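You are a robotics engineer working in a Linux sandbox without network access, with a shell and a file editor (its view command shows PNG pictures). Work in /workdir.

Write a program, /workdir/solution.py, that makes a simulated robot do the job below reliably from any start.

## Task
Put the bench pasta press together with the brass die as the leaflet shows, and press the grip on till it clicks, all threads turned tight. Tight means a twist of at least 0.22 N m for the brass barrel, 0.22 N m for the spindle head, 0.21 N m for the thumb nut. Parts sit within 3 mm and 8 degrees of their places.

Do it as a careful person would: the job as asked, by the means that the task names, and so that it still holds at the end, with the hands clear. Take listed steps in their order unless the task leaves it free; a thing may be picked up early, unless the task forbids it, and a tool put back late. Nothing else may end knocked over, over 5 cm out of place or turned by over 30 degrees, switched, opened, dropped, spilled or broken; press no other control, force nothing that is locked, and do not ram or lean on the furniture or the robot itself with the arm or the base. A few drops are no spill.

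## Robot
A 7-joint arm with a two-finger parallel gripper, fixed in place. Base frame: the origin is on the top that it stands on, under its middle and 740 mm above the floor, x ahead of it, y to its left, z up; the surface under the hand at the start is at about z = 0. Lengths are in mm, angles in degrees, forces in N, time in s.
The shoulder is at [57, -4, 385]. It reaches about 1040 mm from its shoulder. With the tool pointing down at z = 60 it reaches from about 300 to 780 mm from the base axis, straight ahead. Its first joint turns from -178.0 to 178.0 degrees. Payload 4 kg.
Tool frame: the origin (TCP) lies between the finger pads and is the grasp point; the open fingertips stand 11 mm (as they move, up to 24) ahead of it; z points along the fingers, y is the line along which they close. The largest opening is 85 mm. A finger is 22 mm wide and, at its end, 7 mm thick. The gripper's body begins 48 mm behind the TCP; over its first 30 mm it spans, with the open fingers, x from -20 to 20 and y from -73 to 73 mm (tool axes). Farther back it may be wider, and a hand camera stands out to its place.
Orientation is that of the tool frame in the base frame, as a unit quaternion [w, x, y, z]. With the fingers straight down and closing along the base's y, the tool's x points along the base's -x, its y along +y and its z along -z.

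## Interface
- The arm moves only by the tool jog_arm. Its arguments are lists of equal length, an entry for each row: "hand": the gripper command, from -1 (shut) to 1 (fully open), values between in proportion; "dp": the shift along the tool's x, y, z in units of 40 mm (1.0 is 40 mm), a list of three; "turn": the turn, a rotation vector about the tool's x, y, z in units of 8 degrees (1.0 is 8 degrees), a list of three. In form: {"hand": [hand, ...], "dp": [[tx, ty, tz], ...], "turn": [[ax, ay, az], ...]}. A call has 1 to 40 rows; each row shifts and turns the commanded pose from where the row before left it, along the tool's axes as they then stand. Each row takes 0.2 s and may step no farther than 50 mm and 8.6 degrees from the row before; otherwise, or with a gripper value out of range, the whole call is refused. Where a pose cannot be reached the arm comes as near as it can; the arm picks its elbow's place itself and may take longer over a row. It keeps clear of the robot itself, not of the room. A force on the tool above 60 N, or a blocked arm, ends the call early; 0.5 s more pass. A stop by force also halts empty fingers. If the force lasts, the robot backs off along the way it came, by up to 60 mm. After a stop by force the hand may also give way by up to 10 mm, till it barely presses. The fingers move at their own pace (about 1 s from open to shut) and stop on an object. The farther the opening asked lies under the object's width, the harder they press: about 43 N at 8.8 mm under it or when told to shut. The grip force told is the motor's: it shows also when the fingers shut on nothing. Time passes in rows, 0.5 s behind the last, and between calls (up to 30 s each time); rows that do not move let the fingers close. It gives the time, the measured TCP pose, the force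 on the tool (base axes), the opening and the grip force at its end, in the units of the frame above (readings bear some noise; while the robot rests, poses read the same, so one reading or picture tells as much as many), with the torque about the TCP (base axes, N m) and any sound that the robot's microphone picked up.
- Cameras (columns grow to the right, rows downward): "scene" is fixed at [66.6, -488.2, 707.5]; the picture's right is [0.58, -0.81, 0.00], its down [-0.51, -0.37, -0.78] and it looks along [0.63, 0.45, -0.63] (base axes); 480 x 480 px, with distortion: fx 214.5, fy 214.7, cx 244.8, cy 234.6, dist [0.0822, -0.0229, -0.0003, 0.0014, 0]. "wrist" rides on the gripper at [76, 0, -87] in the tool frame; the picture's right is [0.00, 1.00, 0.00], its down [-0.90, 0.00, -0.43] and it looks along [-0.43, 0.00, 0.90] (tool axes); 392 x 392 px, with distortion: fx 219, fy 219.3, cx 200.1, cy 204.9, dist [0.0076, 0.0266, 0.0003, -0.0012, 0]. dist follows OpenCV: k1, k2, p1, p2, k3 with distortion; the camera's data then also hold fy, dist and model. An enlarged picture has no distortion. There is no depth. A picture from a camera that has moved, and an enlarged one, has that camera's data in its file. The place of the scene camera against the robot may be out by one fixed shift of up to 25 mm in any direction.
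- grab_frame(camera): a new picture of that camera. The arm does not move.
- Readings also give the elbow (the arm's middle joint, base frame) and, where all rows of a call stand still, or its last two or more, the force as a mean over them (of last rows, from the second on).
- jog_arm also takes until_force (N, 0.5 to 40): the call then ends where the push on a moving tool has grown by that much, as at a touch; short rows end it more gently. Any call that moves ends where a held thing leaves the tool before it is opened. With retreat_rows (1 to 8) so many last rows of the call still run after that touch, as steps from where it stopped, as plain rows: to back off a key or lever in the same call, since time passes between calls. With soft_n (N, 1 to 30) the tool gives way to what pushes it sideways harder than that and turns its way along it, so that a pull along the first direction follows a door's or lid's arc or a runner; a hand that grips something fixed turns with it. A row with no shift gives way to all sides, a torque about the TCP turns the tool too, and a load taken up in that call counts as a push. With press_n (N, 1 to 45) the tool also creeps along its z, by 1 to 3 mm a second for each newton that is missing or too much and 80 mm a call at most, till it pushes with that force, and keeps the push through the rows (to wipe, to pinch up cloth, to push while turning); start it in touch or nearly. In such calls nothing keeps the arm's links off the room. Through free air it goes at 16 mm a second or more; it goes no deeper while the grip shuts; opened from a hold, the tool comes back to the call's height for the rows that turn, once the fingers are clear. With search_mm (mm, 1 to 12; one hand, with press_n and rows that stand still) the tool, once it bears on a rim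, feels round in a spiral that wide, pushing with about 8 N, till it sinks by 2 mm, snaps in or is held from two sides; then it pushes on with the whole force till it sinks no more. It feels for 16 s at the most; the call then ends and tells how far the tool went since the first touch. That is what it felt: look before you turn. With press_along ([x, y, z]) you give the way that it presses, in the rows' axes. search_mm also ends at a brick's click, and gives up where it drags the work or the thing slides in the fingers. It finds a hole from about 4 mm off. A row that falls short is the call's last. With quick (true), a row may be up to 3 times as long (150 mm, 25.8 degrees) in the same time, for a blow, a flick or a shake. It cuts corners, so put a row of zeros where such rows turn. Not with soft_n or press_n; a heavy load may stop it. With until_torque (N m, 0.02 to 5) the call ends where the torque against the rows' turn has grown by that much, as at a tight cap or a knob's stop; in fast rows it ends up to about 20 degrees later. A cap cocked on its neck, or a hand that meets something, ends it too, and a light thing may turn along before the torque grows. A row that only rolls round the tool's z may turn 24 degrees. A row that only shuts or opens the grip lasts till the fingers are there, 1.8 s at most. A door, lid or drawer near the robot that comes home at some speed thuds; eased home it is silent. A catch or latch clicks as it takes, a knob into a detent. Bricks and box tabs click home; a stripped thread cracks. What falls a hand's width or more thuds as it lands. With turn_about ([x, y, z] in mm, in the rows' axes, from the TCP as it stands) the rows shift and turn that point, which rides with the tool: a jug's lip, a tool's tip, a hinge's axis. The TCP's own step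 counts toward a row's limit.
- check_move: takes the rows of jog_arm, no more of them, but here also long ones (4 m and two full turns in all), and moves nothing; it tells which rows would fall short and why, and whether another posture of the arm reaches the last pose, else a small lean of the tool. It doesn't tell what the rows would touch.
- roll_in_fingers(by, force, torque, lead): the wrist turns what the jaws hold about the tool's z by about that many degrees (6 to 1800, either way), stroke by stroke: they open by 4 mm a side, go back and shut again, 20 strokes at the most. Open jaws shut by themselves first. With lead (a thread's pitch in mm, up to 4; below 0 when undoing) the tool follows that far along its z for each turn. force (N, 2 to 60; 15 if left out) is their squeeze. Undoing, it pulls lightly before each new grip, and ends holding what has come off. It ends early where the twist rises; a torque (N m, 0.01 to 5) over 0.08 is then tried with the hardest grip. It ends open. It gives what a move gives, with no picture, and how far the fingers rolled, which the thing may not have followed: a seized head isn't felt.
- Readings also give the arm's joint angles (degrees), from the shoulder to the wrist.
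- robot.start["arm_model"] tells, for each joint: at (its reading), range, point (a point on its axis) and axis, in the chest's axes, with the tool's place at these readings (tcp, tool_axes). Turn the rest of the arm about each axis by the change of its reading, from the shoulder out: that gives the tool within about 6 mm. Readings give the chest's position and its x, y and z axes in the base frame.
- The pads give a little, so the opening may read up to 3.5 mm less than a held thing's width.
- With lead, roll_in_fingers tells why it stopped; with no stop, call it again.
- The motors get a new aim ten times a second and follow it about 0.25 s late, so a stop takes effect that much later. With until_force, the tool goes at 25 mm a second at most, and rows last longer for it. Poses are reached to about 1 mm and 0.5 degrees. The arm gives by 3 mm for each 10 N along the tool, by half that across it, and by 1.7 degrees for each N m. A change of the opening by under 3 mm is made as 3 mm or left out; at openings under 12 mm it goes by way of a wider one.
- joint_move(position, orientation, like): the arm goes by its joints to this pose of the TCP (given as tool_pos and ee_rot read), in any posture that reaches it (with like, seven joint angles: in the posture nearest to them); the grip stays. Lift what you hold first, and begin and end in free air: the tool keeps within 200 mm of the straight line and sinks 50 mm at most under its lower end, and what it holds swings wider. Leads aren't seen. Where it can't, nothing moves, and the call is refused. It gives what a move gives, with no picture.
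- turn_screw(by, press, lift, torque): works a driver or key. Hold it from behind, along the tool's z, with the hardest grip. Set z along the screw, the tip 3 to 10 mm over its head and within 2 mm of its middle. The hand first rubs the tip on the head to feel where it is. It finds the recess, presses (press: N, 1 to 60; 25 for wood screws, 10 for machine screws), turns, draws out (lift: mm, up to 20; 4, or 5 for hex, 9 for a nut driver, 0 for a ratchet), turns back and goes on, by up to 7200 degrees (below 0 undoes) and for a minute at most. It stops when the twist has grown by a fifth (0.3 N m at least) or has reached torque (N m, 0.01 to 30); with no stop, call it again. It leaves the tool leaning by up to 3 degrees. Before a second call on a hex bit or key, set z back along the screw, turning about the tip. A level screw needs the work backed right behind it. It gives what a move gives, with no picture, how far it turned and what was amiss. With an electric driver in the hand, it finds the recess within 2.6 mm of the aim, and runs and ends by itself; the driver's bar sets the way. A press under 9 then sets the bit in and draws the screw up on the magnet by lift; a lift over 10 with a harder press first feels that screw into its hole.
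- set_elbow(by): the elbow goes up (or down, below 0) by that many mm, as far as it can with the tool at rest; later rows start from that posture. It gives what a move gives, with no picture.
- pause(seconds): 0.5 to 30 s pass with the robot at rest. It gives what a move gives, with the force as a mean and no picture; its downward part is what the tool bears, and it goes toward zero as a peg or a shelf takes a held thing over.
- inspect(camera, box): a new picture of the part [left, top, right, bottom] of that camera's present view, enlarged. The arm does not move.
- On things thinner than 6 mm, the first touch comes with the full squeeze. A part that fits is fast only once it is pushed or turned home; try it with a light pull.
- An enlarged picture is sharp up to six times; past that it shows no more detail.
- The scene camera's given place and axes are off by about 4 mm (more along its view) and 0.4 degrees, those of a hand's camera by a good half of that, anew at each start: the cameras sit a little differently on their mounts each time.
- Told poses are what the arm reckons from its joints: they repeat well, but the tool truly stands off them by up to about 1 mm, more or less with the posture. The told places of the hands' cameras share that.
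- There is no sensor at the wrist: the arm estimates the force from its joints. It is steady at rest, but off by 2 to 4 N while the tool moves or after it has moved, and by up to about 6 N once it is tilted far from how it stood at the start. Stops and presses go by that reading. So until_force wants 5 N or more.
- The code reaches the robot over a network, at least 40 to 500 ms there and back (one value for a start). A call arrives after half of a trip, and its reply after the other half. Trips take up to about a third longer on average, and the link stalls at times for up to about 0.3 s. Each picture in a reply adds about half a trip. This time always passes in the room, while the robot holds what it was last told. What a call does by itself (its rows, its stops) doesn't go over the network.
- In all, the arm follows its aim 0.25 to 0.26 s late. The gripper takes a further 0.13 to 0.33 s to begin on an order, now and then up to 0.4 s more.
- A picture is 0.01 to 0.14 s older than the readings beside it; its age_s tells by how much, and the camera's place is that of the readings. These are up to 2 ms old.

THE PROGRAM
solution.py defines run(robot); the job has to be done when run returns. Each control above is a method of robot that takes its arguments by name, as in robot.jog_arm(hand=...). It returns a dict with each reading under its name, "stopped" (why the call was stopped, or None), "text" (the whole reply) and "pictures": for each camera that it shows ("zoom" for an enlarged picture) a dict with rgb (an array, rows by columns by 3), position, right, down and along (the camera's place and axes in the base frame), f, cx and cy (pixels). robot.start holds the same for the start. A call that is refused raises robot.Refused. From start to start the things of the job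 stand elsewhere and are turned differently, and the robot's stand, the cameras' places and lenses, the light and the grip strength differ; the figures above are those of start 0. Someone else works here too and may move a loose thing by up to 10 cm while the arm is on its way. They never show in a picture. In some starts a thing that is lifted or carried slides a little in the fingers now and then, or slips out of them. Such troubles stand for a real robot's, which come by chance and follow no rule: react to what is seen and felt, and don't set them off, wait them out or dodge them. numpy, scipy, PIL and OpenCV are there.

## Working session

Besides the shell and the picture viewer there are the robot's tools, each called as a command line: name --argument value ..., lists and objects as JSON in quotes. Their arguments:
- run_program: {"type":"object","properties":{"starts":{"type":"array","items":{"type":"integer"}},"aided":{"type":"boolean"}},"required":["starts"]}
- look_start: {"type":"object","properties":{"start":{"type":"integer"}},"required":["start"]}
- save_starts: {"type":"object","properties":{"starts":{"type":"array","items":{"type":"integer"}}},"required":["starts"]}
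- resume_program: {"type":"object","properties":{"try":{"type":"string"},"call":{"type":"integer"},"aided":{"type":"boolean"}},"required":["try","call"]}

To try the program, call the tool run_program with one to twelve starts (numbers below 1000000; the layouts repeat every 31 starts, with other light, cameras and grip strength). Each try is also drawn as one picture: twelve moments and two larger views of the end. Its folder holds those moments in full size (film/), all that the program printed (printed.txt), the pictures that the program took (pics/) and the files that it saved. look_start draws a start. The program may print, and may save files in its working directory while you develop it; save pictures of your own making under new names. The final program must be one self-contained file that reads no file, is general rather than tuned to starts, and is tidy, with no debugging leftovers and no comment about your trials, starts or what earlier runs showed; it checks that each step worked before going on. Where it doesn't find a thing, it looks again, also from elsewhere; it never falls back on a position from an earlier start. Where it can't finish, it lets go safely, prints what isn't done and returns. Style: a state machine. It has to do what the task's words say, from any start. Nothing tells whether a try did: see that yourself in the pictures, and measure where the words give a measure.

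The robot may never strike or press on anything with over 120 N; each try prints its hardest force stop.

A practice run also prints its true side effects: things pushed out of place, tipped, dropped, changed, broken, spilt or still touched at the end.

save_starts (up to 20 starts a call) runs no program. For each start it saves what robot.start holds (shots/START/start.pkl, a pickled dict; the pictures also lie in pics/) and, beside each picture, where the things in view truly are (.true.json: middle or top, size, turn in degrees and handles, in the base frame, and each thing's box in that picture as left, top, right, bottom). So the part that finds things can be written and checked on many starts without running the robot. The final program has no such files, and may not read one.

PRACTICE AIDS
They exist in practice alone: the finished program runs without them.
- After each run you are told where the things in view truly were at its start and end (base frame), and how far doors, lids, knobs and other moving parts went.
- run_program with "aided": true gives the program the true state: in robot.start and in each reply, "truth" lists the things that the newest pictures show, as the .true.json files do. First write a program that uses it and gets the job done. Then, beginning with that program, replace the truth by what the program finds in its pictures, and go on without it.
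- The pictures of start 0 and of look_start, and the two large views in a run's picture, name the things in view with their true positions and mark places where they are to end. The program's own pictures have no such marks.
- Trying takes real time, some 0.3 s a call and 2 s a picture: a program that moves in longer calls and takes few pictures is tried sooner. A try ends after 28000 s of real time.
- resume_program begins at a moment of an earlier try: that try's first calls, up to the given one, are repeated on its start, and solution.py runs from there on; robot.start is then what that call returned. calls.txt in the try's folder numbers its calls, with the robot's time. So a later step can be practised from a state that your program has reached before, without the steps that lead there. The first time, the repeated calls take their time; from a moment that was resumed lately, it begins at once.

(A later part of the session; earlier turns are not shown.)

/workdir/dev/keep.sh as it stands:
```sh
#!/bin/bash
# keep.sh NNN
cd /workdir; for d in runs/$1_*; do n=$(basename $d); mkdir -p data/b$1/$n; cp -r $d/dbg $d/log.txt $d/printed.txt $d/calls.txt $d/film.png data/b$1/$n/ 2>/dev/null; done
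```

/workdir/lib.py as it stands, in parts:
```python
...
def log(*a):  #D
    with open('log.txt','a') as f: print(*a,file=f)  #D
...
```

View /workdir/runs/036_start134/film.png

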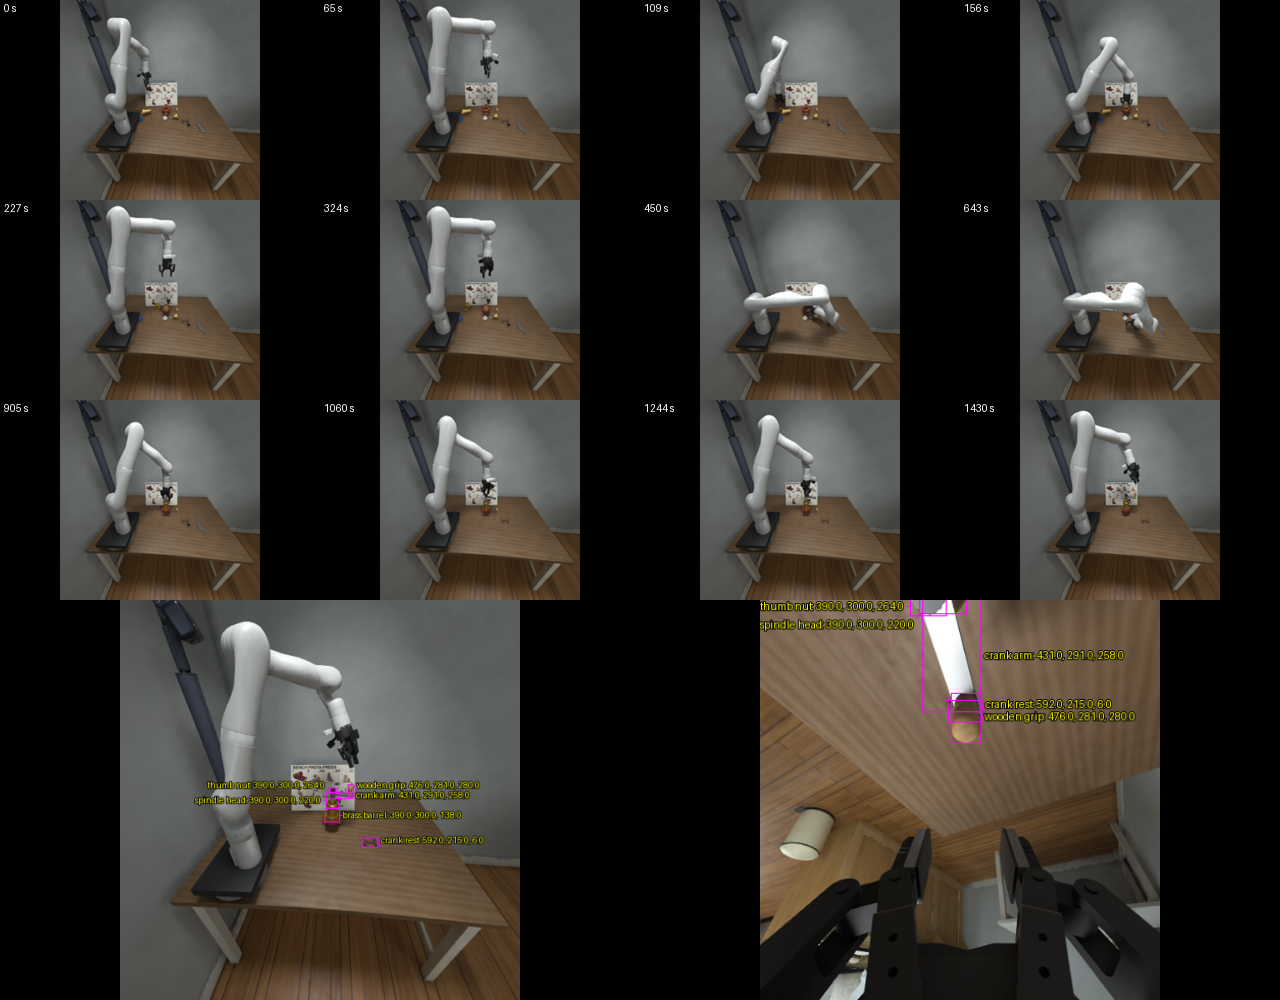

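```bash
cd /workdir; grep '^>> \(17[0-5]\|9[5-9]\) ' data/b036/036_start134/log.txt | cut -c1-200;  grep '^>> \(7[1-5]\|10[7-9]\|14[3-5]\|20[3-9]\) \|^plan' data/b036/036_start136/log.txt | cut -c1-200 | head -30; cat > tmp/r6.py <<'E'
import glob,re,collections
names=['die','barrel','piston','head','crank','nut','grip']
tot=collections.Counter(); lifts=collections.Counter()
for f in sorted(glob.glob('/workdir/data/b03[2-9]/03*/log.txt')):
    n=0; seq=''; 
    for l in open(f):
        if l.startswith('===== TAKE'): n=int(l.split()[2])
        if l.startswith('>>') and 'held thing left' in l: seq+=names[n][0].upper() if n!=2 else 'P'; tot[names[n]]+=1
    if seq: print(f.split('/')[-2][9:],seq,end=' | ')
print(tot)
E
python tmp/r6.py
```

```text
>> 95 jog_arm {'until_force': 10} 8 187.5 [161.1, 310.5, 40.0] [0.6, 1.2, -1.9] 0.26 78.0 [57, 56, -2, 108, -20, 40, -15] {}
>> 96 jog_arm {} 3 189.5 [161.1, 310.8, 40.2] [0.3, 0.9, -1.8] 0.22 54.1 [57, 56, -2, 108, -20, 40, -15] {}
>> 97 jog_arm {'until_force': 18} 6 193.1 [160.7, 310.5, 110.7] [-2.3, 1.2, -6.1] 0.2 54.1 [57, 47, -1, 109, -18, 48, -18] {}
>> 99 joint_move {} 0 202.1 [282.4, 331.7, 167.3] [-1.4, -0.3, 1.2] 0.08 43.2 [-4, 49, -44, 128, -46, 11, 129] {'stopped': 'the held thing left the tool; the commanded pose is now the measured one', '
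>> 170 jog_arm {} 3 352.9 [147.7, 413.5, 41.8] [-1.2, 1.1, 2.0] 0.08 54.1 [58, 66, -38, 92, 45, 58, 155] {}
>> 171 jog_arm {'until_force': 18} 6 356.5 [147.2, 382.7, 104.2] [-1.8, 1.5, -5.1] 0.24 54.1 [54, 57, -42, 99, 42, 60, 154] {}
>> 173 joint_move {} 0 362.4 [287.7, 311.8, 141.1] [0.6, -1.3, -0.6] 0.23 43.2 [68, 55, -21, 101, 54, 74, 88] {'stopped': 'the held thing left the tool; the commanded pose is now the measured one', 'h
>> 174 pause {'seconds': 2} 0 365.2 [287.6, 311.8, 140.9] [0.5, -1.3, -0.7] 0.22 43.2 [68, 55, -21, 101, 54, 74, 88] {}
>> 175 jog_arm {} 3 367.1 [287.6, 311.8, 140.9] [0.5, -1.4, -0.6] 0.23 66.0 [68, 55, -21, 101, 54, 74, 88] {}
plan MOUNT 1.7 w 53 open 75.0 lean 0 pitch 0 [ 0.   0.  25.7] 1.4 0.0
plan MOUNT 2.8 w 54.8 open 76.8 lean 16 pitch 90 [ 7.6 -2.  44.5] 0.8 0.0
>> 71 jog_arm {} 1 120.5 [691.4, 267.0, 78.8] [-0.7, 1.7, -1.1] 0.03 78.4 [37, 72, 20, 47, -3, 62, -151] {}
>> 72 jog_arm {'until_force': 10} 8 122.6 [697.1, 257.4, 40.8] [-0.5, 0.4, -1.4] 0.08 78.4 [36, 75, 20, 46, -4, 59, -151] {}
>> 73 jog_arm {} 3 124.6 [696.9, 257.8, 41.2] [-1.7, 0.4, -1.6] 0.14 53.6 [36, 75, 20, 46, -4, 59, -151] {}
>> 74 jog_arm {'until_force': 18} 6 128.2 [697.7, 258.0, 111.8] [-0.9, 0.5, 0.8] 0.05 43.1 [36, 69, 21, 47, -4, 64, -149] {'stopped': 'stopped in row 6: the held thing left the tool; the commanded pos
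>> 75 pause {'seconds': 2} 0 130.8 [697.7, 258.0, 111.7] [-0.8, 0.4, 0.2] 0.05 43.1 [36, 69, 21, 46, -4, 65, -149] {}
plan MOUNT 3.0 w 54.8 open 76.8 lean 16 pitch 90 [ 7.6 -2.  42. ] 0.9 0.0
>> 107 jog_arm {'until_force': 10} 8 189.4 [784.1, 242.1, 41.2] [-2.0, 0.0, 0.7] 0.09 77.2 [28, 85, 20, 21, -6, 68, -130] {}
>> 108 jog_arm {} 3 191.2 [783.9, 242.4, 41.0] [-1.6, 0.6, 0.5] 0.07 53.6 [28, 85, 20, 21, -6, 68, -130] {}
>> 109 jog_arm {'until_force': 18} 6 194.4 [784.3, 241.7, 111.0] [0.3, 0.1, -1.1] 0.04 43.1 [28, 79, 20, 22, -5, 72, -129] {'stopped': 'stopped in row 6: the held thing left the tool; the commanded po
plan MOUNT 3.0 w 54.8 open 76.8 lean 15 pitch 100 [11.2 -3.  44.9] 0.9 0.0
>> 143 jog_arm {'until_force': 10} 8 253.4 [783.6, 281.4, 44.4] [-1.5, -0.1, -0.1] 0.08 77.2 [28, 79, 18, 35, -15, 54, -119] {}
>> 144 jog_arm {} 3 255.2 [783.5, 281.4, 44.3] [-1.5, -0.2, -0.1] 0.12 53.6 [28, 79, 18, 35, -15, 54, -119] {}
>> 145 jog_arm {'until_force': 18} 6 259.1 [783.9, 281.3, 115.6] [0.4, 1.6, -1.3] 0.0 43.1 [28, 73, 19, 36, -14, 59, -118] {'stopped': 'stopped in row 6: the held thing left the tool; the commanded po
plan PARK 1.7 w 54.8 open 76.8 lean 27 pitch 120 [ 9.9 -2.6 56.1] 0.8 0.2
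plan MOUNT 0.8 w 54.8 open 76.8 lean 0 pitch 0 [ 0.   0.  81.3] 0.6 0.4
>> 204 jog_arm {} 1 360.6 [481.7, 431.8, 119.9] [0.6, -0.6, -0.3] 0.14 77.2 [45, 56, 0, 70, 0, 53, -75] {}
>> 205 jog_arm {'until_force': 10} 8 362.8 [481.8, 432.0, 81.4] [0.2, -1.4, -1.6] 0.09 77.2 [46, 60, 0, 70, 0, 50, -75] {}
>> 206 jog_arm {} 3 364.6 [481.5, 431.5, 81.5] [-1.7, -4.6, 0.3] 0.06 54.2 [46, 60, 0, 70, 0, 50, -75] {}
>> 207 jog_arm {'until_force': 18} 6 368.1 [481.2, 431.6, 151.4] [-0.2, 1.1, -6.6] -0.18 54.2 [46, 54, 0, 69, 0, 57, -75] {}
>> 209 joint_move {} 0 370.0 [532.7, 348.5, 191.4] [1.4, -1.5, 0.6] -0.04 43.1 [37, 49, 0, 72, 0, 59, -80] {'stopped': 'the held thing left the tool; the commanded pose is now the measured one'}
plan MOUNT 4.3 w 54.8 open 76.8 lean 15 pitch 100 [11.2  3.  42.4] 0.9 0.0
plan MOUNT 2.9 w 18 open 40.0 lean 40 pitch 40 [-7.9  0.  55.9] 1.5 0.0
plan MOUNT 2.2 w 39 open 61.0 lean 51 pitch 60 [12.6  0.  41.3] 1.1 0.0
plan MOUNT 1.5 w 24 open 46.0 lean 0 pitch 0 [18.   0.  26.9] 0.9 0.0
plan MOUNT 1.8 w 27.6 open 49.6 lean 20 pitch 20 [ 1.1  2.  29.8] 1.3 0.0
plan MOUNT 2.2 w 26.5 open 48.5 lean 16 pitch 70 [14.8 -0.  46.9] 0.9 0.0
33 BBHHH | 38 N | 42 DDH | 47 B | 50 BCCC | 55 B | 56 D | 59 BG | 60 BG | 76 H | 84 HHN | 110 P | 114 CC | 117 DC | 93 DH | 94 B | 96 PP | 97 H | 134 DBBB | 136 BBBB | 140 HN | Counter({'barrel': 15, 'head': 10, 'die': 6, 'crank': 6, 'nut': 3, 'piston': 3, 'grip': 2})
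```

run_program --starts '[143,144,145,146,147,148,149,150,151,152,153,154]'

```text
start 143: the program ran to its end; ended at 1069 s after 358 calls; force stops 0; side effects: none; picture: runs/037_start143/film.png
truly, at the start (base frame, mm): brass die middle [108.0, 317.0, 9.0], turned -95.0 degrees; piston middle [344.0, 159.0, 21.0], turned 115.0 degrees; crank arm middle [619.0, 274.0, 14.0], turned -90.0 degrees; brass barrel middle [222.0, 265.0, 33.0], turned 16.0 degrees; spindle head middle [556.0, 343.0, 19.0], turned 77.0 degrees; thumb nut middle [487.0, 239.0, 10.0], turned -166.0 degrees; wooden grip middle [494.0, 163.0, 13.0], turned 150.0 degrees; crank rest middle [592.0, 165.0, 6.0], turned 0.0 degrees; leaflet middle [346.0, 548.0, 133.0], turned -5.0 degrees
truly, at the end (base frame, mm): crank arm middle [420.0, 221.0, 258.0], turned -45.0 degrees; brass barrel middle [390.0, 250.0, 138.0], turned 117.0 degrees; spindle head middle [390.0, 250.0, 220.0], turned -44.0 degrees; thumb nut middle [390.0, 250.0, 264.0], turned -161.0 degrees; wooden grip middle [453.0, 188.0, 280.0], turned 120.0 degrees; crank rest middle [592.0, 165.0, 6.0], turned 0.0 degrees
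The press is together: its threads are tight and the grip has clicked on.

start 144: the program ran to its end; ended at 1284 s after 412 calls; force stops 0; side effects: none; picture: runs/037_start144/film.png
truly, at the start (base frame, mm): brass die middle [385.0, -47.0, 9.0], turned -157.0 degrees; piston middle [320.0, 234.0, 21.0], turned 6.0 degrees; crank arm middle [528.0, 2.0, 14.0], turned 111.0 degrees; brass barrel middle [120.0, 293.0, 33.0], turned 145.0 degrees; spindle head middle [665.0, -75.0, 19.0], turned -105.0 degrees; thumb nut middle [534.0, -102.0, 10.0], turned -50.0 degrees; wooden grip middle [622.0, -315.0, 13.0], turned 17.0 degrees; leaflet middle [550.0, 225.0, 133.0], turned -45.0 degrees; crank rest middle [429.0, -196.0, 6.0], turned -45.0 degrees
truly, at the end (base frame, mm): crank arm middle [383.0, -13.0, 258.0], turned -29.0 degrees; brass barrel middle [346.0, 7.0, 138.0], turned -79.0 degrees; spindle head middle [346.0, 7.0, 220.0], turned 62.0 degrees; thumb nut middle [346.0, 7.0, 264.0], turned -94.0 degrees; wooden grip middle [424.0, -35.0, 280.0], turned 92.0 degrees; leaflet middle [550.0, 225.0, 133.0], turned -45.0 degrees
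121 49 TAKE the fingers did not get hold of the brass die
210 95 MOUNT the arm was stopped on its way: the held thing left the tool; the commanded pose is now the measured one
The press is together: its threads are tight and the grip has clicked on.

start 145: the program ran to its end; ended at 1249 s after 507 calls; force stops 0; side effects: none; picture: runs/037_start145/film.png
truly, at the start (base frame, mm): brass die middle [393.0, -65.0, 9.0], turned 158.0 degrees; piston middle [430.0, 101.0, 21.0], turned 45.0 degrees; crank arm middle [686.0, -413.0, 14.0], turned -149.0 degrees; brass barrel middle [224.0, -146.0, 33.0], turned -143.0 degrees; spindle head middle [565.0, -107.0, 19.0], turned 58.0 degrees; thumb nut middle [663.0, -312.0, 10.0], turned 43.0 degrees; wooden grip middle [459.0, -309.0, 13.0], turned 91.0 degrees; crank rest middle [571.0, -266.0, 6.0], turned -45.0 degrees; leaflet middle [551.0, 205.0, 133.0], turned -40.0 degrees; blue die middle [233.0, 64.0, 9.0], turned -45.0 degrees
truly, at the end (base frame, mm): crank arm middle [495.0, -105.0, 258.0], turned -80.0 degrees; brass barrel middle [488.0, -64.0, 138.0], turned 106.0 degrees; spindle head middle [488.0, -64.0, 220.0], turned -79.0 degrees; thumb nut middle [488.0, -64.0, 264.0], turned 6.0 degrees; wooden grip middle [503.0, -150.0, 280.0], turned 75.0 degrees; crank rest middle [570.0, -268.0, 6.0], turned -44.0 degrees
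419 184 LOCATE the spindle head is no longer where it was
430 196 LOCATE the spindle head is no longer where it was
441 208 LOCATE the spindle head is no longer where it was
451 220 LOCATE the spindle head is no longer where it was
462 232 LOCATE the spindle head is no longer where it was
472 244 LOCATE the spindle head is no longer where it was
The press is together: its threads are tight and the grip has clicked on.

start 146: the program ran to its end; ended at 1202 s after 435 calls; force stops 0; side effects: none; picture: runs/037_start146/film.png
truly, at the start (base frame, mm): brass die middle [548.0, 106.0, 9.0], turned -90.0 degrees; piston middle [-13.0, 477.0, 21.0], turned 144.0 degrees; crank arm middle [554.0, 396.0, 14.0], turned 46.0 degrees; brass barrel middle [387.0, 157.0, 33.0], turned 2.0 degrees; spindle head middle [344.0, 270.0, 19.0], turned -77.0 degrees; thumb nut middle [434.0, 258.0, 10.0], turned 22.0 degrees; wooden grip middle [501.0, 233.0, 13.0], turned -68.0 degrees; crank rest middle [592.0, 215.0, 6.0], turned 0.0 degrees
truly, at the end (base frame, mm): crank arm middle [430.0, 289.0, 258.0], turned -16.0 degrees; brass barrel middle [390.0, 300.0, 138.0], turned 111.0 degrees; spindle head middle [390.0, 300.0, 220.0], turned 165.0 degrees; thumb nut middle [390.0, 300.0, 264.0], turned 16.0 degrees; wooden grip middle [475.0, 276.0, 280.0], turned -72.0 degrees; crank rest middle [592.0, 215.0, 6.0], turned 0.0 degrees
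134 77 TAKE the brass barrel has left the fingers
The press is together: its threads are tight and the grip has clicked on.

start 147: the program ran to its end; ended at 1306 s after 402 calls; force stops 0; side effects: none; picture: runs/037_start147/film.png
truly, at the start (base frame, mm): brass die middle [301.0, 169.0, 9.0], turned 127.0 degrees; piston middle [332.0, -210.0, 21.0], turned -99.0 degrees; crank arm middle [423.0, -149.0, 14.0], turned 41.0 degrees; brass barrel middle [385.0, 12.0, 33.0], turned 105.0 degrees; spindle head middle [553.0, -389.0, 19.0], turned 59.0 degrees; thumb nut middle [421.0, -240.0, 10.0], turned -145.0 degrees; wooden grip middle [648.0, -323.0, 13.0], turned 161.0 degrees; crank rest middle [571.0, -267.0, 6.0], turned -45.0 degrees
truly, at the end (base frame, mm): crank arm middle [498.0, -104.0, 258.0], turned -76.0 degrees; brass barrel middle [488.0, -64.0, 138.0], turned -103.0 degrees; spindle head middle [488.0, -64.0, 220.0], turned -75.0 degrees; thumb nut middle [488.0, -64.0, 264.0], turned -82.0 degrees; wooden grip middle [509.0, -149.0, 280.0], turned -120.0 degrees; crank rest middle [571.0, -267.0, 6.0], turned -45.0 degrees
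133 59 LOCATE the brass barrel is no longer where it was
418 146 TAKE the piston has been moved
The press is together: its threads are tight and the grip has clicked on.

start 148: the program ran to its end; ended at 1225 s after 430 calls; force stops 0; side effects: none; picture: runs/037_start148/film.png
truly, at the start (base frame, mm): brass die middle [271.0, -138.0, 9.0], turned 131.0 degrees; piston middle [229.0, 180.0, 21.0], turned -62.0 degrees; crank arm middle [566.0, -37.0, 14.0], turned -134.0 degrees; brass barrel middle [423.0, 93.0, 33.0], turned -99.0 degrees; spindle head middle [386.0, -68.0, 19.0], turned 131.0 degrees; thumb nut middle [583.0, -297.0, 10.0], turned 82.0 degrees; wooden grip middle [561.0, -403.0, 13.0], turned 148.0 degrees
truly, at the end (base frame, mm): crank arm middle [482.0, -58.0, 258.0], turned -45.0 degrees; brass barrel middle [453.0, -28.0, 138.0], turned 105.0 degrees; spindle head middle [453.0, -28.0, 220.0], turned -135.0 degrees; thumb nut middle [453.0, -28.0, 264.0], turned 56.0 degrees; wooden grip middle [515.0, -90.0, 280.0], turned -105.0 degrees; crank rest middle [535.0, -231.0, 6.0], turned -45.0 degrees
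769 293 TAKE the fingers did not get hold of the thumb nut
The press is together: its threads are tight and the grip has clicked on.

start 149: the program ran to its end; ended at 1112 s after 384 calls; force stops 0; side effects: none; picture: runs/037_start149/film.png
truly, at the start (base frame, mm): brass die middle [216.0, 339.0, 9.0], turned -122.0 degrees; piston middle [311.0, -105.0, 21.0], turned 141.0 degrees; crank arm middle [568.0, -133.0, 14.0], turned 45.0 degrees; brass barrel middle [362.0, -7.0, 33.0], turned 84.0 degrees; spindle head middle [440.0, -103.0, 19.0], turned -147.0 degrees; thumb nut middle [618.0, -267.0, 10.0], turned -31.0 degrees; wooden grip middle [713.0, -249.0, 13.0], turned 132.0 degrees; crank rest middle [500.0, -196.0, 6.0], turned -45.0 degrees; leaflet middle [558.0, 284.0, 133.0], turned -47.0 degrees
truly, at the end (base frame, mm): crank arm middle [459.0, 4.0, 258.0], turned -5.0 degrees; brass barrel middle [417.0, 7.0, 138.0], turned 162.0 degrees; spindle head middle [417.0, 7.0, 220.0], turned 86.0 degrees; thumb nut middle [417.0, 7.0, 264.0], turned 5.0 degrees; wooden grip middle [505.0, 0.0, 280.0], turned 103.0 degrees; leaflet middle [558.0, 284.0, 133.0], turned -47.0 degrees
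626 233 TAKE the crank arm has been moved
The press is together: its threads are tight and the grip has clicked on.

start 150: the program ran to its end; ended at 1129 s after 384 calls; force stops 0; side effects: none; picture: runs/037_start150/film.png
truly, at the start (base frame, mm): brass die middle [382.0, 140.0, 9.0], turned -9.0 degrees; piston middle [195.0, 358.0, 21.0], turned -57.0 degrees; crank arm middle [670.0, 94.0, 14.0], turned 179.0 degrees; brass barrel middle [230.0, 174.0, 33.0], turned -33.0 degrees; spindle head middle [732.0, 290.0, 19.0], turned 10.0 degrees; thumb nut middle [571.0, 271.0, 10.0], turned -22.0 degrees; wooden grip middle [486.0, 292.0, 13.0], turned -99.0 degrees; leaflet middle [334.0, 559.0, 133.0], turned 2.0 degrees
truly, at the end (base frame, mm): crank arm middle [379.0, 265.0, 258.0], turned 21.0 degrees; brass barrel middle [340.0, 250.0, 138.0], turned 121.0 degrees; spindle head middle [340.0, 250.0, 220.0], turned 112.0 degrees; thumb nut middle [340.0, 250.0, 264.0], turned -64.0 degrees; wooden grip middle [422.0, 282.0, 280.0], turned -63.0 degrees; leaflet middle [334.0, 559.0, 133.0], turned 2.0 degrees
The press is together: its threads are tight and the grip has clicked on.

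start 151: the program ran to its end; ended at 1172 s after 378 calls; force stops 0; side effects: none; picture: runs/037_start151/film.png
truly, at the start (base frame, mm): brass die middle [97.0, 302.0, 9.0], turned -136.0 degrees; piston middle [293.0, 225.0, 21.0], turned 135.0 degrees; crank arm middle [474.0, 187.0, 26.0], turned -146.0 degrees; brass barrel middle [260.0, 345.0, 33.0], turned 117.0 degrees; spindle head middle [644.0, 339.0, 19.0], turned -14.0 degrees; thumb nut middle [492.0, 360.0, 10.0], turned -130.0 degrees; wooden grip middle [651.0, 230.0, 13.0], turned -81.0 degrees; leaflet middle [270.0, 586.0, 133.0], turned 0.0 degrees; blue die middle [120.0, 210.0, 9.0], turned 0.0 degrees; crank rest middle [467.0, 166.0, 6.0], turned 8.0 degrees
truly, at the end (base frame, mm): crank arm middle [432.0, 306.0, 258.0], turned 7.0 degrees; brass barrel middle [390.0, 300.0, 138.0], turned -46.0 degrees; spindle head middle [390.0, 300.0, 220.0], turned 98.0 degrees; thumb nut middle [390.0, 300.0, 264.0], turned -159.0 degrees; wooden grip middle [477.0, 311.0, 280.0], turned -61.0 degrees; crank rest middle [464.0, 170.0, 6.0], turned 8.0 degrees
The press is together: its threads are tight and the grip has clicked on.

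start 152: the program ran to its end; ended at 1310 s after 444 calls; force stops 0; side effects: none; picture: runs/037_start152/film.png
truly, at the start (base frame, mm): brass die middle [153.0, 304.0, 9.0], turned 19.0 degrees; piston middle [18.0, 345.0, 21.0], turned -2.0 degrees; crank arm middle [498.0, 311.0, 14.0], turned 171.0 degrees; brass barrel middle [329.0, 186.0, 33.0], turned -78.0 degrees; spindle head middle [647.0, 232.0, 19.0], turned -143.0 degrees; thumb nut middle [563.0, 251.0, 10.0], turned 7.0 degrees; wooden grip middle [438.0, 106.0, 13.0], turned 20.0 degrees; leaflet middle [302.0, 593.0, 133.0], turned 3.0 degrees
truly, at the end (base frame, mm): crank arm middle [327.0, 320.0, 258.0], turned 29.0 degrees; brass barrel middle [290.0, 300.0, 138.0], turned 131.0 degrees; spindle head middle [290.0, 300.0, 220.0], turned -60.0 degrees; thumb nut middle [290.0, 300.0, 264.0], turned -19.0 degrees; wooden grip middle [367.0, 343.0, 280.0], turned 165.0 degrees; leaflet middle [302.0, 593.0, 133.0], turned 3.0 degrees
74 32 LOCATE the brass die is no longer where it was
The press is together: its threads are tight and the grip has clicked on.

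start 153: the program ran to its end; ended at 1122 s after 431 calls; force stops 0; side effects: none; picture: runs/037_start153/film.png
truly, at the start (base frame, mm): brass die middle [705.0, -260.0, 9.0], turned 6.0 degrees; piston middle [422.0, -126.0, 21.0], turned -153.0 degrees; crank arm middle [417.0, 19.0, 21.0], turned -109.0 degrees; brass barrel middle [619.0, -368.0, 33.0], turned 100.0 degrees; spindle head middle [554.0, -290.0, 19.0], turned -104.0 degrees; thumb nut middle [630.0, -125.0, 10.0], turned -10.0 degrees; wooden grip middle [466.0, 137.0, 13.0], turned 155.0 degrees; leaflet middle [297.0, -377.0, 133.0], turned 134.0 degrees; crank rest middle [408.0, 19.0, 6.0], turned 162.0 degrees
truly, at the end (base frame, mm): crank arm middle [483.0, -182.0, 258.0], turned 116.0 degrees; brass barrel middle [502.0, -219.0, 138.0], turned 105.0 degrees; spindle head middle [502.0, -219.0, 220.0], turned -153.0 degrees; thumb nut middle [502.0, -219.0, 264.0], turned -27.0 degrees; wooden grip middle [463.0, -141.0, 280.0], turned 93.0 degrees; leaflet middle [297.0, -377.0, 133.0], turned 134.0 degrees
The press is together: its threads are tight and the grip has clicked on.

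start 154: the program ran to its end; ended at 1195 s after 404 calls; force stops 0; side effects: none; picture: runs/037_start154/film.png
truly, at the start (base frame, mm): brass die middle [663.0, 359.0, 9.0], turned -180.0 degrees; piston middle [733.0, 113.0, 21.0], turned -4.0 degrees; crank arm middle [368.0, 378.0, 14.0], turned 93.0 degrees; brass barrel middle [659.0, 225.0, 33.0], turned 121.0 degrees; spindle head middle [512.0, 285.0, 19.0], turned 79.0 degrees; thumb nut middle [179.0, 230.0, 10.0], turned 159.0 degrees; wooden grip middle [270.0, 437.0, 13.0], turned 166.0 degrees; crank rest middle [308.0, 285.0, 6.0], turned -180.0 degrees
truly, at the end (base frame, mm): crank arm middle [473.0, 180.0, 258.0], turned -151.0 degrees; brass barrel middle [510.0, 200.0, 138.0], turned 148.0 degrees; spindle head middle [510.0, 200.0, 220.0], turned -150.0 degrees; thumb nut middle [510.0, 200.0, 264.0], turned 131.0 degrees; wooden grip middle [433.0, 157.0, 280.0], turned 149.0 degrees; leaflet middle [525.0, -82.0, 133.0], turned -174.0 degrees
The press is together: its threads are tight and the grip has clicked on.
```

```bash
cd /workdir; dev/keep.sh 037; grep -v '^>>' data/b037/037_start145/log.txt | cut -c1-200 | grep -v 'REFUSED\|^rest?' | sed -n '/===== LOCATE 3/,/===== TAKE 3/p' | head -70; ls data/b037/037_start145/dbg | grep '^\(1[89]\|2[0-5]\).*jpg' | tr '\n' ' '
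```

```text
===== LOCATE 3 t 370.6 call 155
spot 159 spindle head score 0.66 len 1027
spot 159 [ 550.3 -133.1   15. ] ('spindle head', array([ 565.9, -107.4,   19.2]), 0.66, 263)
refine 160 spindle head score 0.65 len 1967 [ 565.8 -107.3   19.2] 111
refine 163 spindle head score 0.65 len 1967 [ 565.8 -107.3   19.2] 111
===== TAKE 3 t 379.7 call 163
===== LOCATE 3 t 414.9 call 179
spot 182 thumb nut score 0.0 len 0
spot 182 [ 576.5 -212.4   15. ] None
spot 183 thumb nut score 0.88 len 173
spot 183 [ 664.5 -313.    15. ] ('thumb nut', array([ 663.4, -313. ,    9.5]), 0.88, 84)
spot 184 thumb nut score 0.0 len 0
spot 184 [ 539.1 -100.3   15. ] None
SETBACK the spindle head is no longer where it was
===== RECOVER 3 t 419.0 call 184
===== SURVEY 3 t 423.3 call 185
spot 188 spindle head score 0.41 len 1144
spot 188 [ 579.7 -213.5   15. ] ('spindle head', array([ 601.2, -191.8,   19.2]), 0.41, 6)
spot 189 crank arm score 0.93 len 588
spot 189 [ 662.4 -425.4   15. ] ('crank arm', array([ 686.6, -414.5,   14. ]), 0.93, 310)
spot 190 thumb nut score 0.9 len 174
spot 190 [ 663.8 -313.5   15. ] ('thumb nut', array([ 663.5, -313.4,    9.5]), 0.9, 88)
spot 191 wooden grip score 0.75 len 284
spot 191 [ 455.2 -313.9   15. ] ('wooden grip', array([ 459.8, -309.9,   12.8]), 0.75, 100)
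===== LOCATE 3 t 425.2 call 191
spot 194 thumb nut score 0.0 len 0
spot 194 [ 577.2 -212.6   15. ] None
spot 195 thumb nut score 0.86 len 173
spot 195 [ 663.9 -313.    15. ] ('thumb nut', array([ 663.5, -313.2,    9.5]), 0.86, 80)
spot 196 thumb nut score 0.0 len 0
spot 196 [ 536.9 -103.3   15. ] None
SETBACK the spindle head is no longer where it was
===== RECOVER 3 t 429.6 call 196
===== SURVEY 3 t 433.9 call 197
spot 200 spindle head score 0.4 len 1144
spot 200 [ 579.3 -213.8   15. ] ('spindle head', array([ 601.2, -191.6,   19.2]), 0.4, 4)
spot 201 crank arm score 0.93 len 606
spot 201 [ 665.6 -423.7   15. ] ('crank arm', array([ 686.6, -414.5,   14. ]), 0.93, 323)
spot 202 thumb nut score 0.91 len 174
spot 202 [ 663.7 -313.8   15. ] ('thumb nut', array([ 663.6, -313.4,    9.5]), 0.91, 89)
spot 203 wooden grip score 0.75 len 284
spot 203 [ 456.9 -314.1   15. ] ('wooden grip', array([ 459.8, -309.9,   12.8]), 0.75, 100)
===== LOCATE 3 t 435.8 call 203
spot 206 thumb nut score 0.0 len 0
spot 206 [ 577.5 -212.5   15. ] None
spot 207 thumb nut score 0.85 len 177
spot 207 [ 663.3 -313.3   15. ] ('thumb nut', array([ 663.4, -313.1,    9.5]), 0.85, 80)
spot 208 thumb nut score 0.0 len 0
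spot 208 [ 538.5 -103.    15. ] None
SETBACK the spindle head is no longer where it was
===== RECOVER 3 t 440.7 call 208
===== SURVEY 3 t 445.0 call 209
spot 212 spindle head score 0.42 len 1142
spot 212 [ 579.2 -213.9   15. ] ('spindle head', array([ 600.9, -191.6,   19.2]), 0.42, 21)
spot 213 crank arm score 0.93 len 591
spot 213 [ 664.2 -424.5   15. ] ('crank arm', array([ 686.2, -414.5,   14. ]), 0.93, 313)
spot 214 thumb nut score 0.88 len 175
spot 214 [ 663.8 -312.4   15. ] ('thumb nut', array([ 663.2, -313.3,    9.5]), 0.88, 84)
spot 215 wooden grip score 0.75 len 281
spot 215 [ 456.5 -312.7   15. ] ('wooden grip', array([ 459.4, -309.8,   12.8]), 0.75, 99)
===== LOCATE 3 t 446.8 call 215
spot 218 thumb nut score 0.0 len 0
spot 218 [ 577.2 -213.1   15. ] None
spot 219 thumb nut score 0.9 len 172
spot 219 [ 664.  -313.4   15. ] ('thumb nut', array([ 663.6, -313. ,    9.5]), 0.9, 86)
spot 220 thumb nut score 0.0 len 0
spot 220 [ 538.2 -103.8   15. ] None
SETBACK the spindle head is no longer where it was
===== RECOVER 3 t 451.1 call 220
===== SURVEY 3 t 455.3 call 221
182_spot.jpg 183_spot.jpg 184_spot.jpg 188_spot.jpg 189_spot.jpg 190_spot.jpg 191_spot.jpg 194_spot.jpg 195_spot.jpg 196_spot.jpg 200_spot.jpg 201_spot.jpg 202_spot.jpg 203_spot.jpg 206_spot.jpg 207_spot.jpg 208_spot.jpg 212_spot.jpg 213_spot.jpg 214_spot.jpg 215_spot.jpg 218_spot.jpg 219_spot.jpg 220_spot.jpg 224_spot.jpg 225_spot.jpg 226_spot.jpg 227_spot.jpg 230_spot.jpg 231_spot.jpg 232_spot.jpg 236_spot.jpg 237_spot.jpg 238_spot.jpg 239_spot.jpg 242_spot.jpg 243_spot.jpg 244_spot.jpg 248_spot.jpg 249_spot.jpg 250_spot.jpg 251_spot.jpg 
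```

```bash
cd /workdir; ls src dev; wc -l src/*
```

```text
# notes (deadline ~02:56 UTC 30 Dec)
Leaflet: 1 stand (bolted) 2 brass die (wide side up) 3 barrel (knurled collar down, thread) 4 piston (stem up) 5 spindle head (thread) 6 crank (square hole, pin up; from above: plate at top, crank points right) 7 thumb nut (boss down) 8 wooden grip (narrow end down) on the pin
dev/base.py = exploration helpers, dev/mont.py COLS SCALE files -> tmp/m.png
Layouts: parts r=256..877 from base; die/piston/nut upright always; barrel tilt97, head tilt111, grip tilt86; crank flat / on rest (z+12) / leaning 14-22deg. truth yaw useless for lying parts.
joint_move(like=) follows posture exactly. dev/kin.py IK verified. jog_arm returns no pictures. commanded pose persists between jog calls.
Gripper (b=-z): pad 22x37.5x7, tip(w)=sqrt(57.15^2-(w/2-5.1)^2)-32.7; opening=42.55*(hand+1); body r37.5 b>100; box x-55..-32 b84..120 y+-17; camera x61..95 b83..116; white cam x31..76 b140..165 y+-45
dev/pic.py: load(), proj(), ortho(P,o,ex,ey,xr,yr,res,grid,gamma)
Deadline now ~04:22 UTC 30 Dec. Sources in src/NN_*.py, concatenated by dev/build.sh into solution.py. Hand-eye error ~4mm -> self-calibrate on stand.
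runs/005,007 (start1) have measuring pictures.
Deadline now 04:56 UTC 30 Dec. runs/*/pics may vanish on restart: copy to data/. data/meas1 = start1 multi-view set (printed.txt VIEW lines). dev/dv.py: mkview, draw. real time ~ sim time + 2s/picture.
joint_move sometimes refuses ("found no way") -> need fallback.
[ctx7] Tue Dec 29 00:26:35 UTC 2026 applying TODO (router, planner, park)
dev/dry.py all 0|1 / drop SEED REPS / <partword> SEED REPS = offline kinematic dry run of the state machine
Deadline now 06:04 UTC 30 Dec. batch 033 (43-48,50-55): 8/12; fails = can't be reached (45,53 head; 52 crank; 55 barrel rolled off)
batch 034 (56-62,66,67,76,83,84): 11/12 (76: no free way to head near robot base); crank yaw preset (CCW no lift) unreliable
[ctx8] preset removed, j1 limit, check thresholds; batch 035 = 93,94,96,97,101,107,110,114,115,117,119,122
batch 035: 11/11 (122 sim could not run). dev/keep.sh NNN copies runs to data; dev/lint.py checks final build; batch 036 = debug build
dev:
base.py
build.sh
dm.py
dry.py
dv.py
ed.py
keep.sh
kin.py
lay.py
lint.py
log.sh
meas.py
meas2.py
meas3.py
mont.py
off.py
pic.py
stats.py
sv.py
t_collect.py
t_common.py
t_creep.py
t_head.py
t_held.py
t_jm.py
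t_m1.py
t_m2.py
t_m3.py
t_m4.py
t_m5.py
t_m6.py
t_m7.py
t_m8.py
t_m9.py
t_rec.py
t_res.py
t_restore.py
t_survey.py
tomo.py
views.py
wide.py

src:
00_head.py
10_shapes.py
20_kit.py
30_fit.py
35_find.py
40_kin.py
45_space.py
50_arm.py
55_debug.py
60_plan.py
65_bench.py
70_job.py
    90 src/00_head.py
   196 src/10_shapes.py
    38 src/20_kit.py
   146 src/30_fit.py
   283 src/35_find.py
    93 src/40_kin.py
   162 src/45_space.py
   188 src/50_arm.py
    13 src/55_debug.py
   282 src/60_plan.py
   111 src/65_bench.py
   625 src/70_job.py
  2227 total
```

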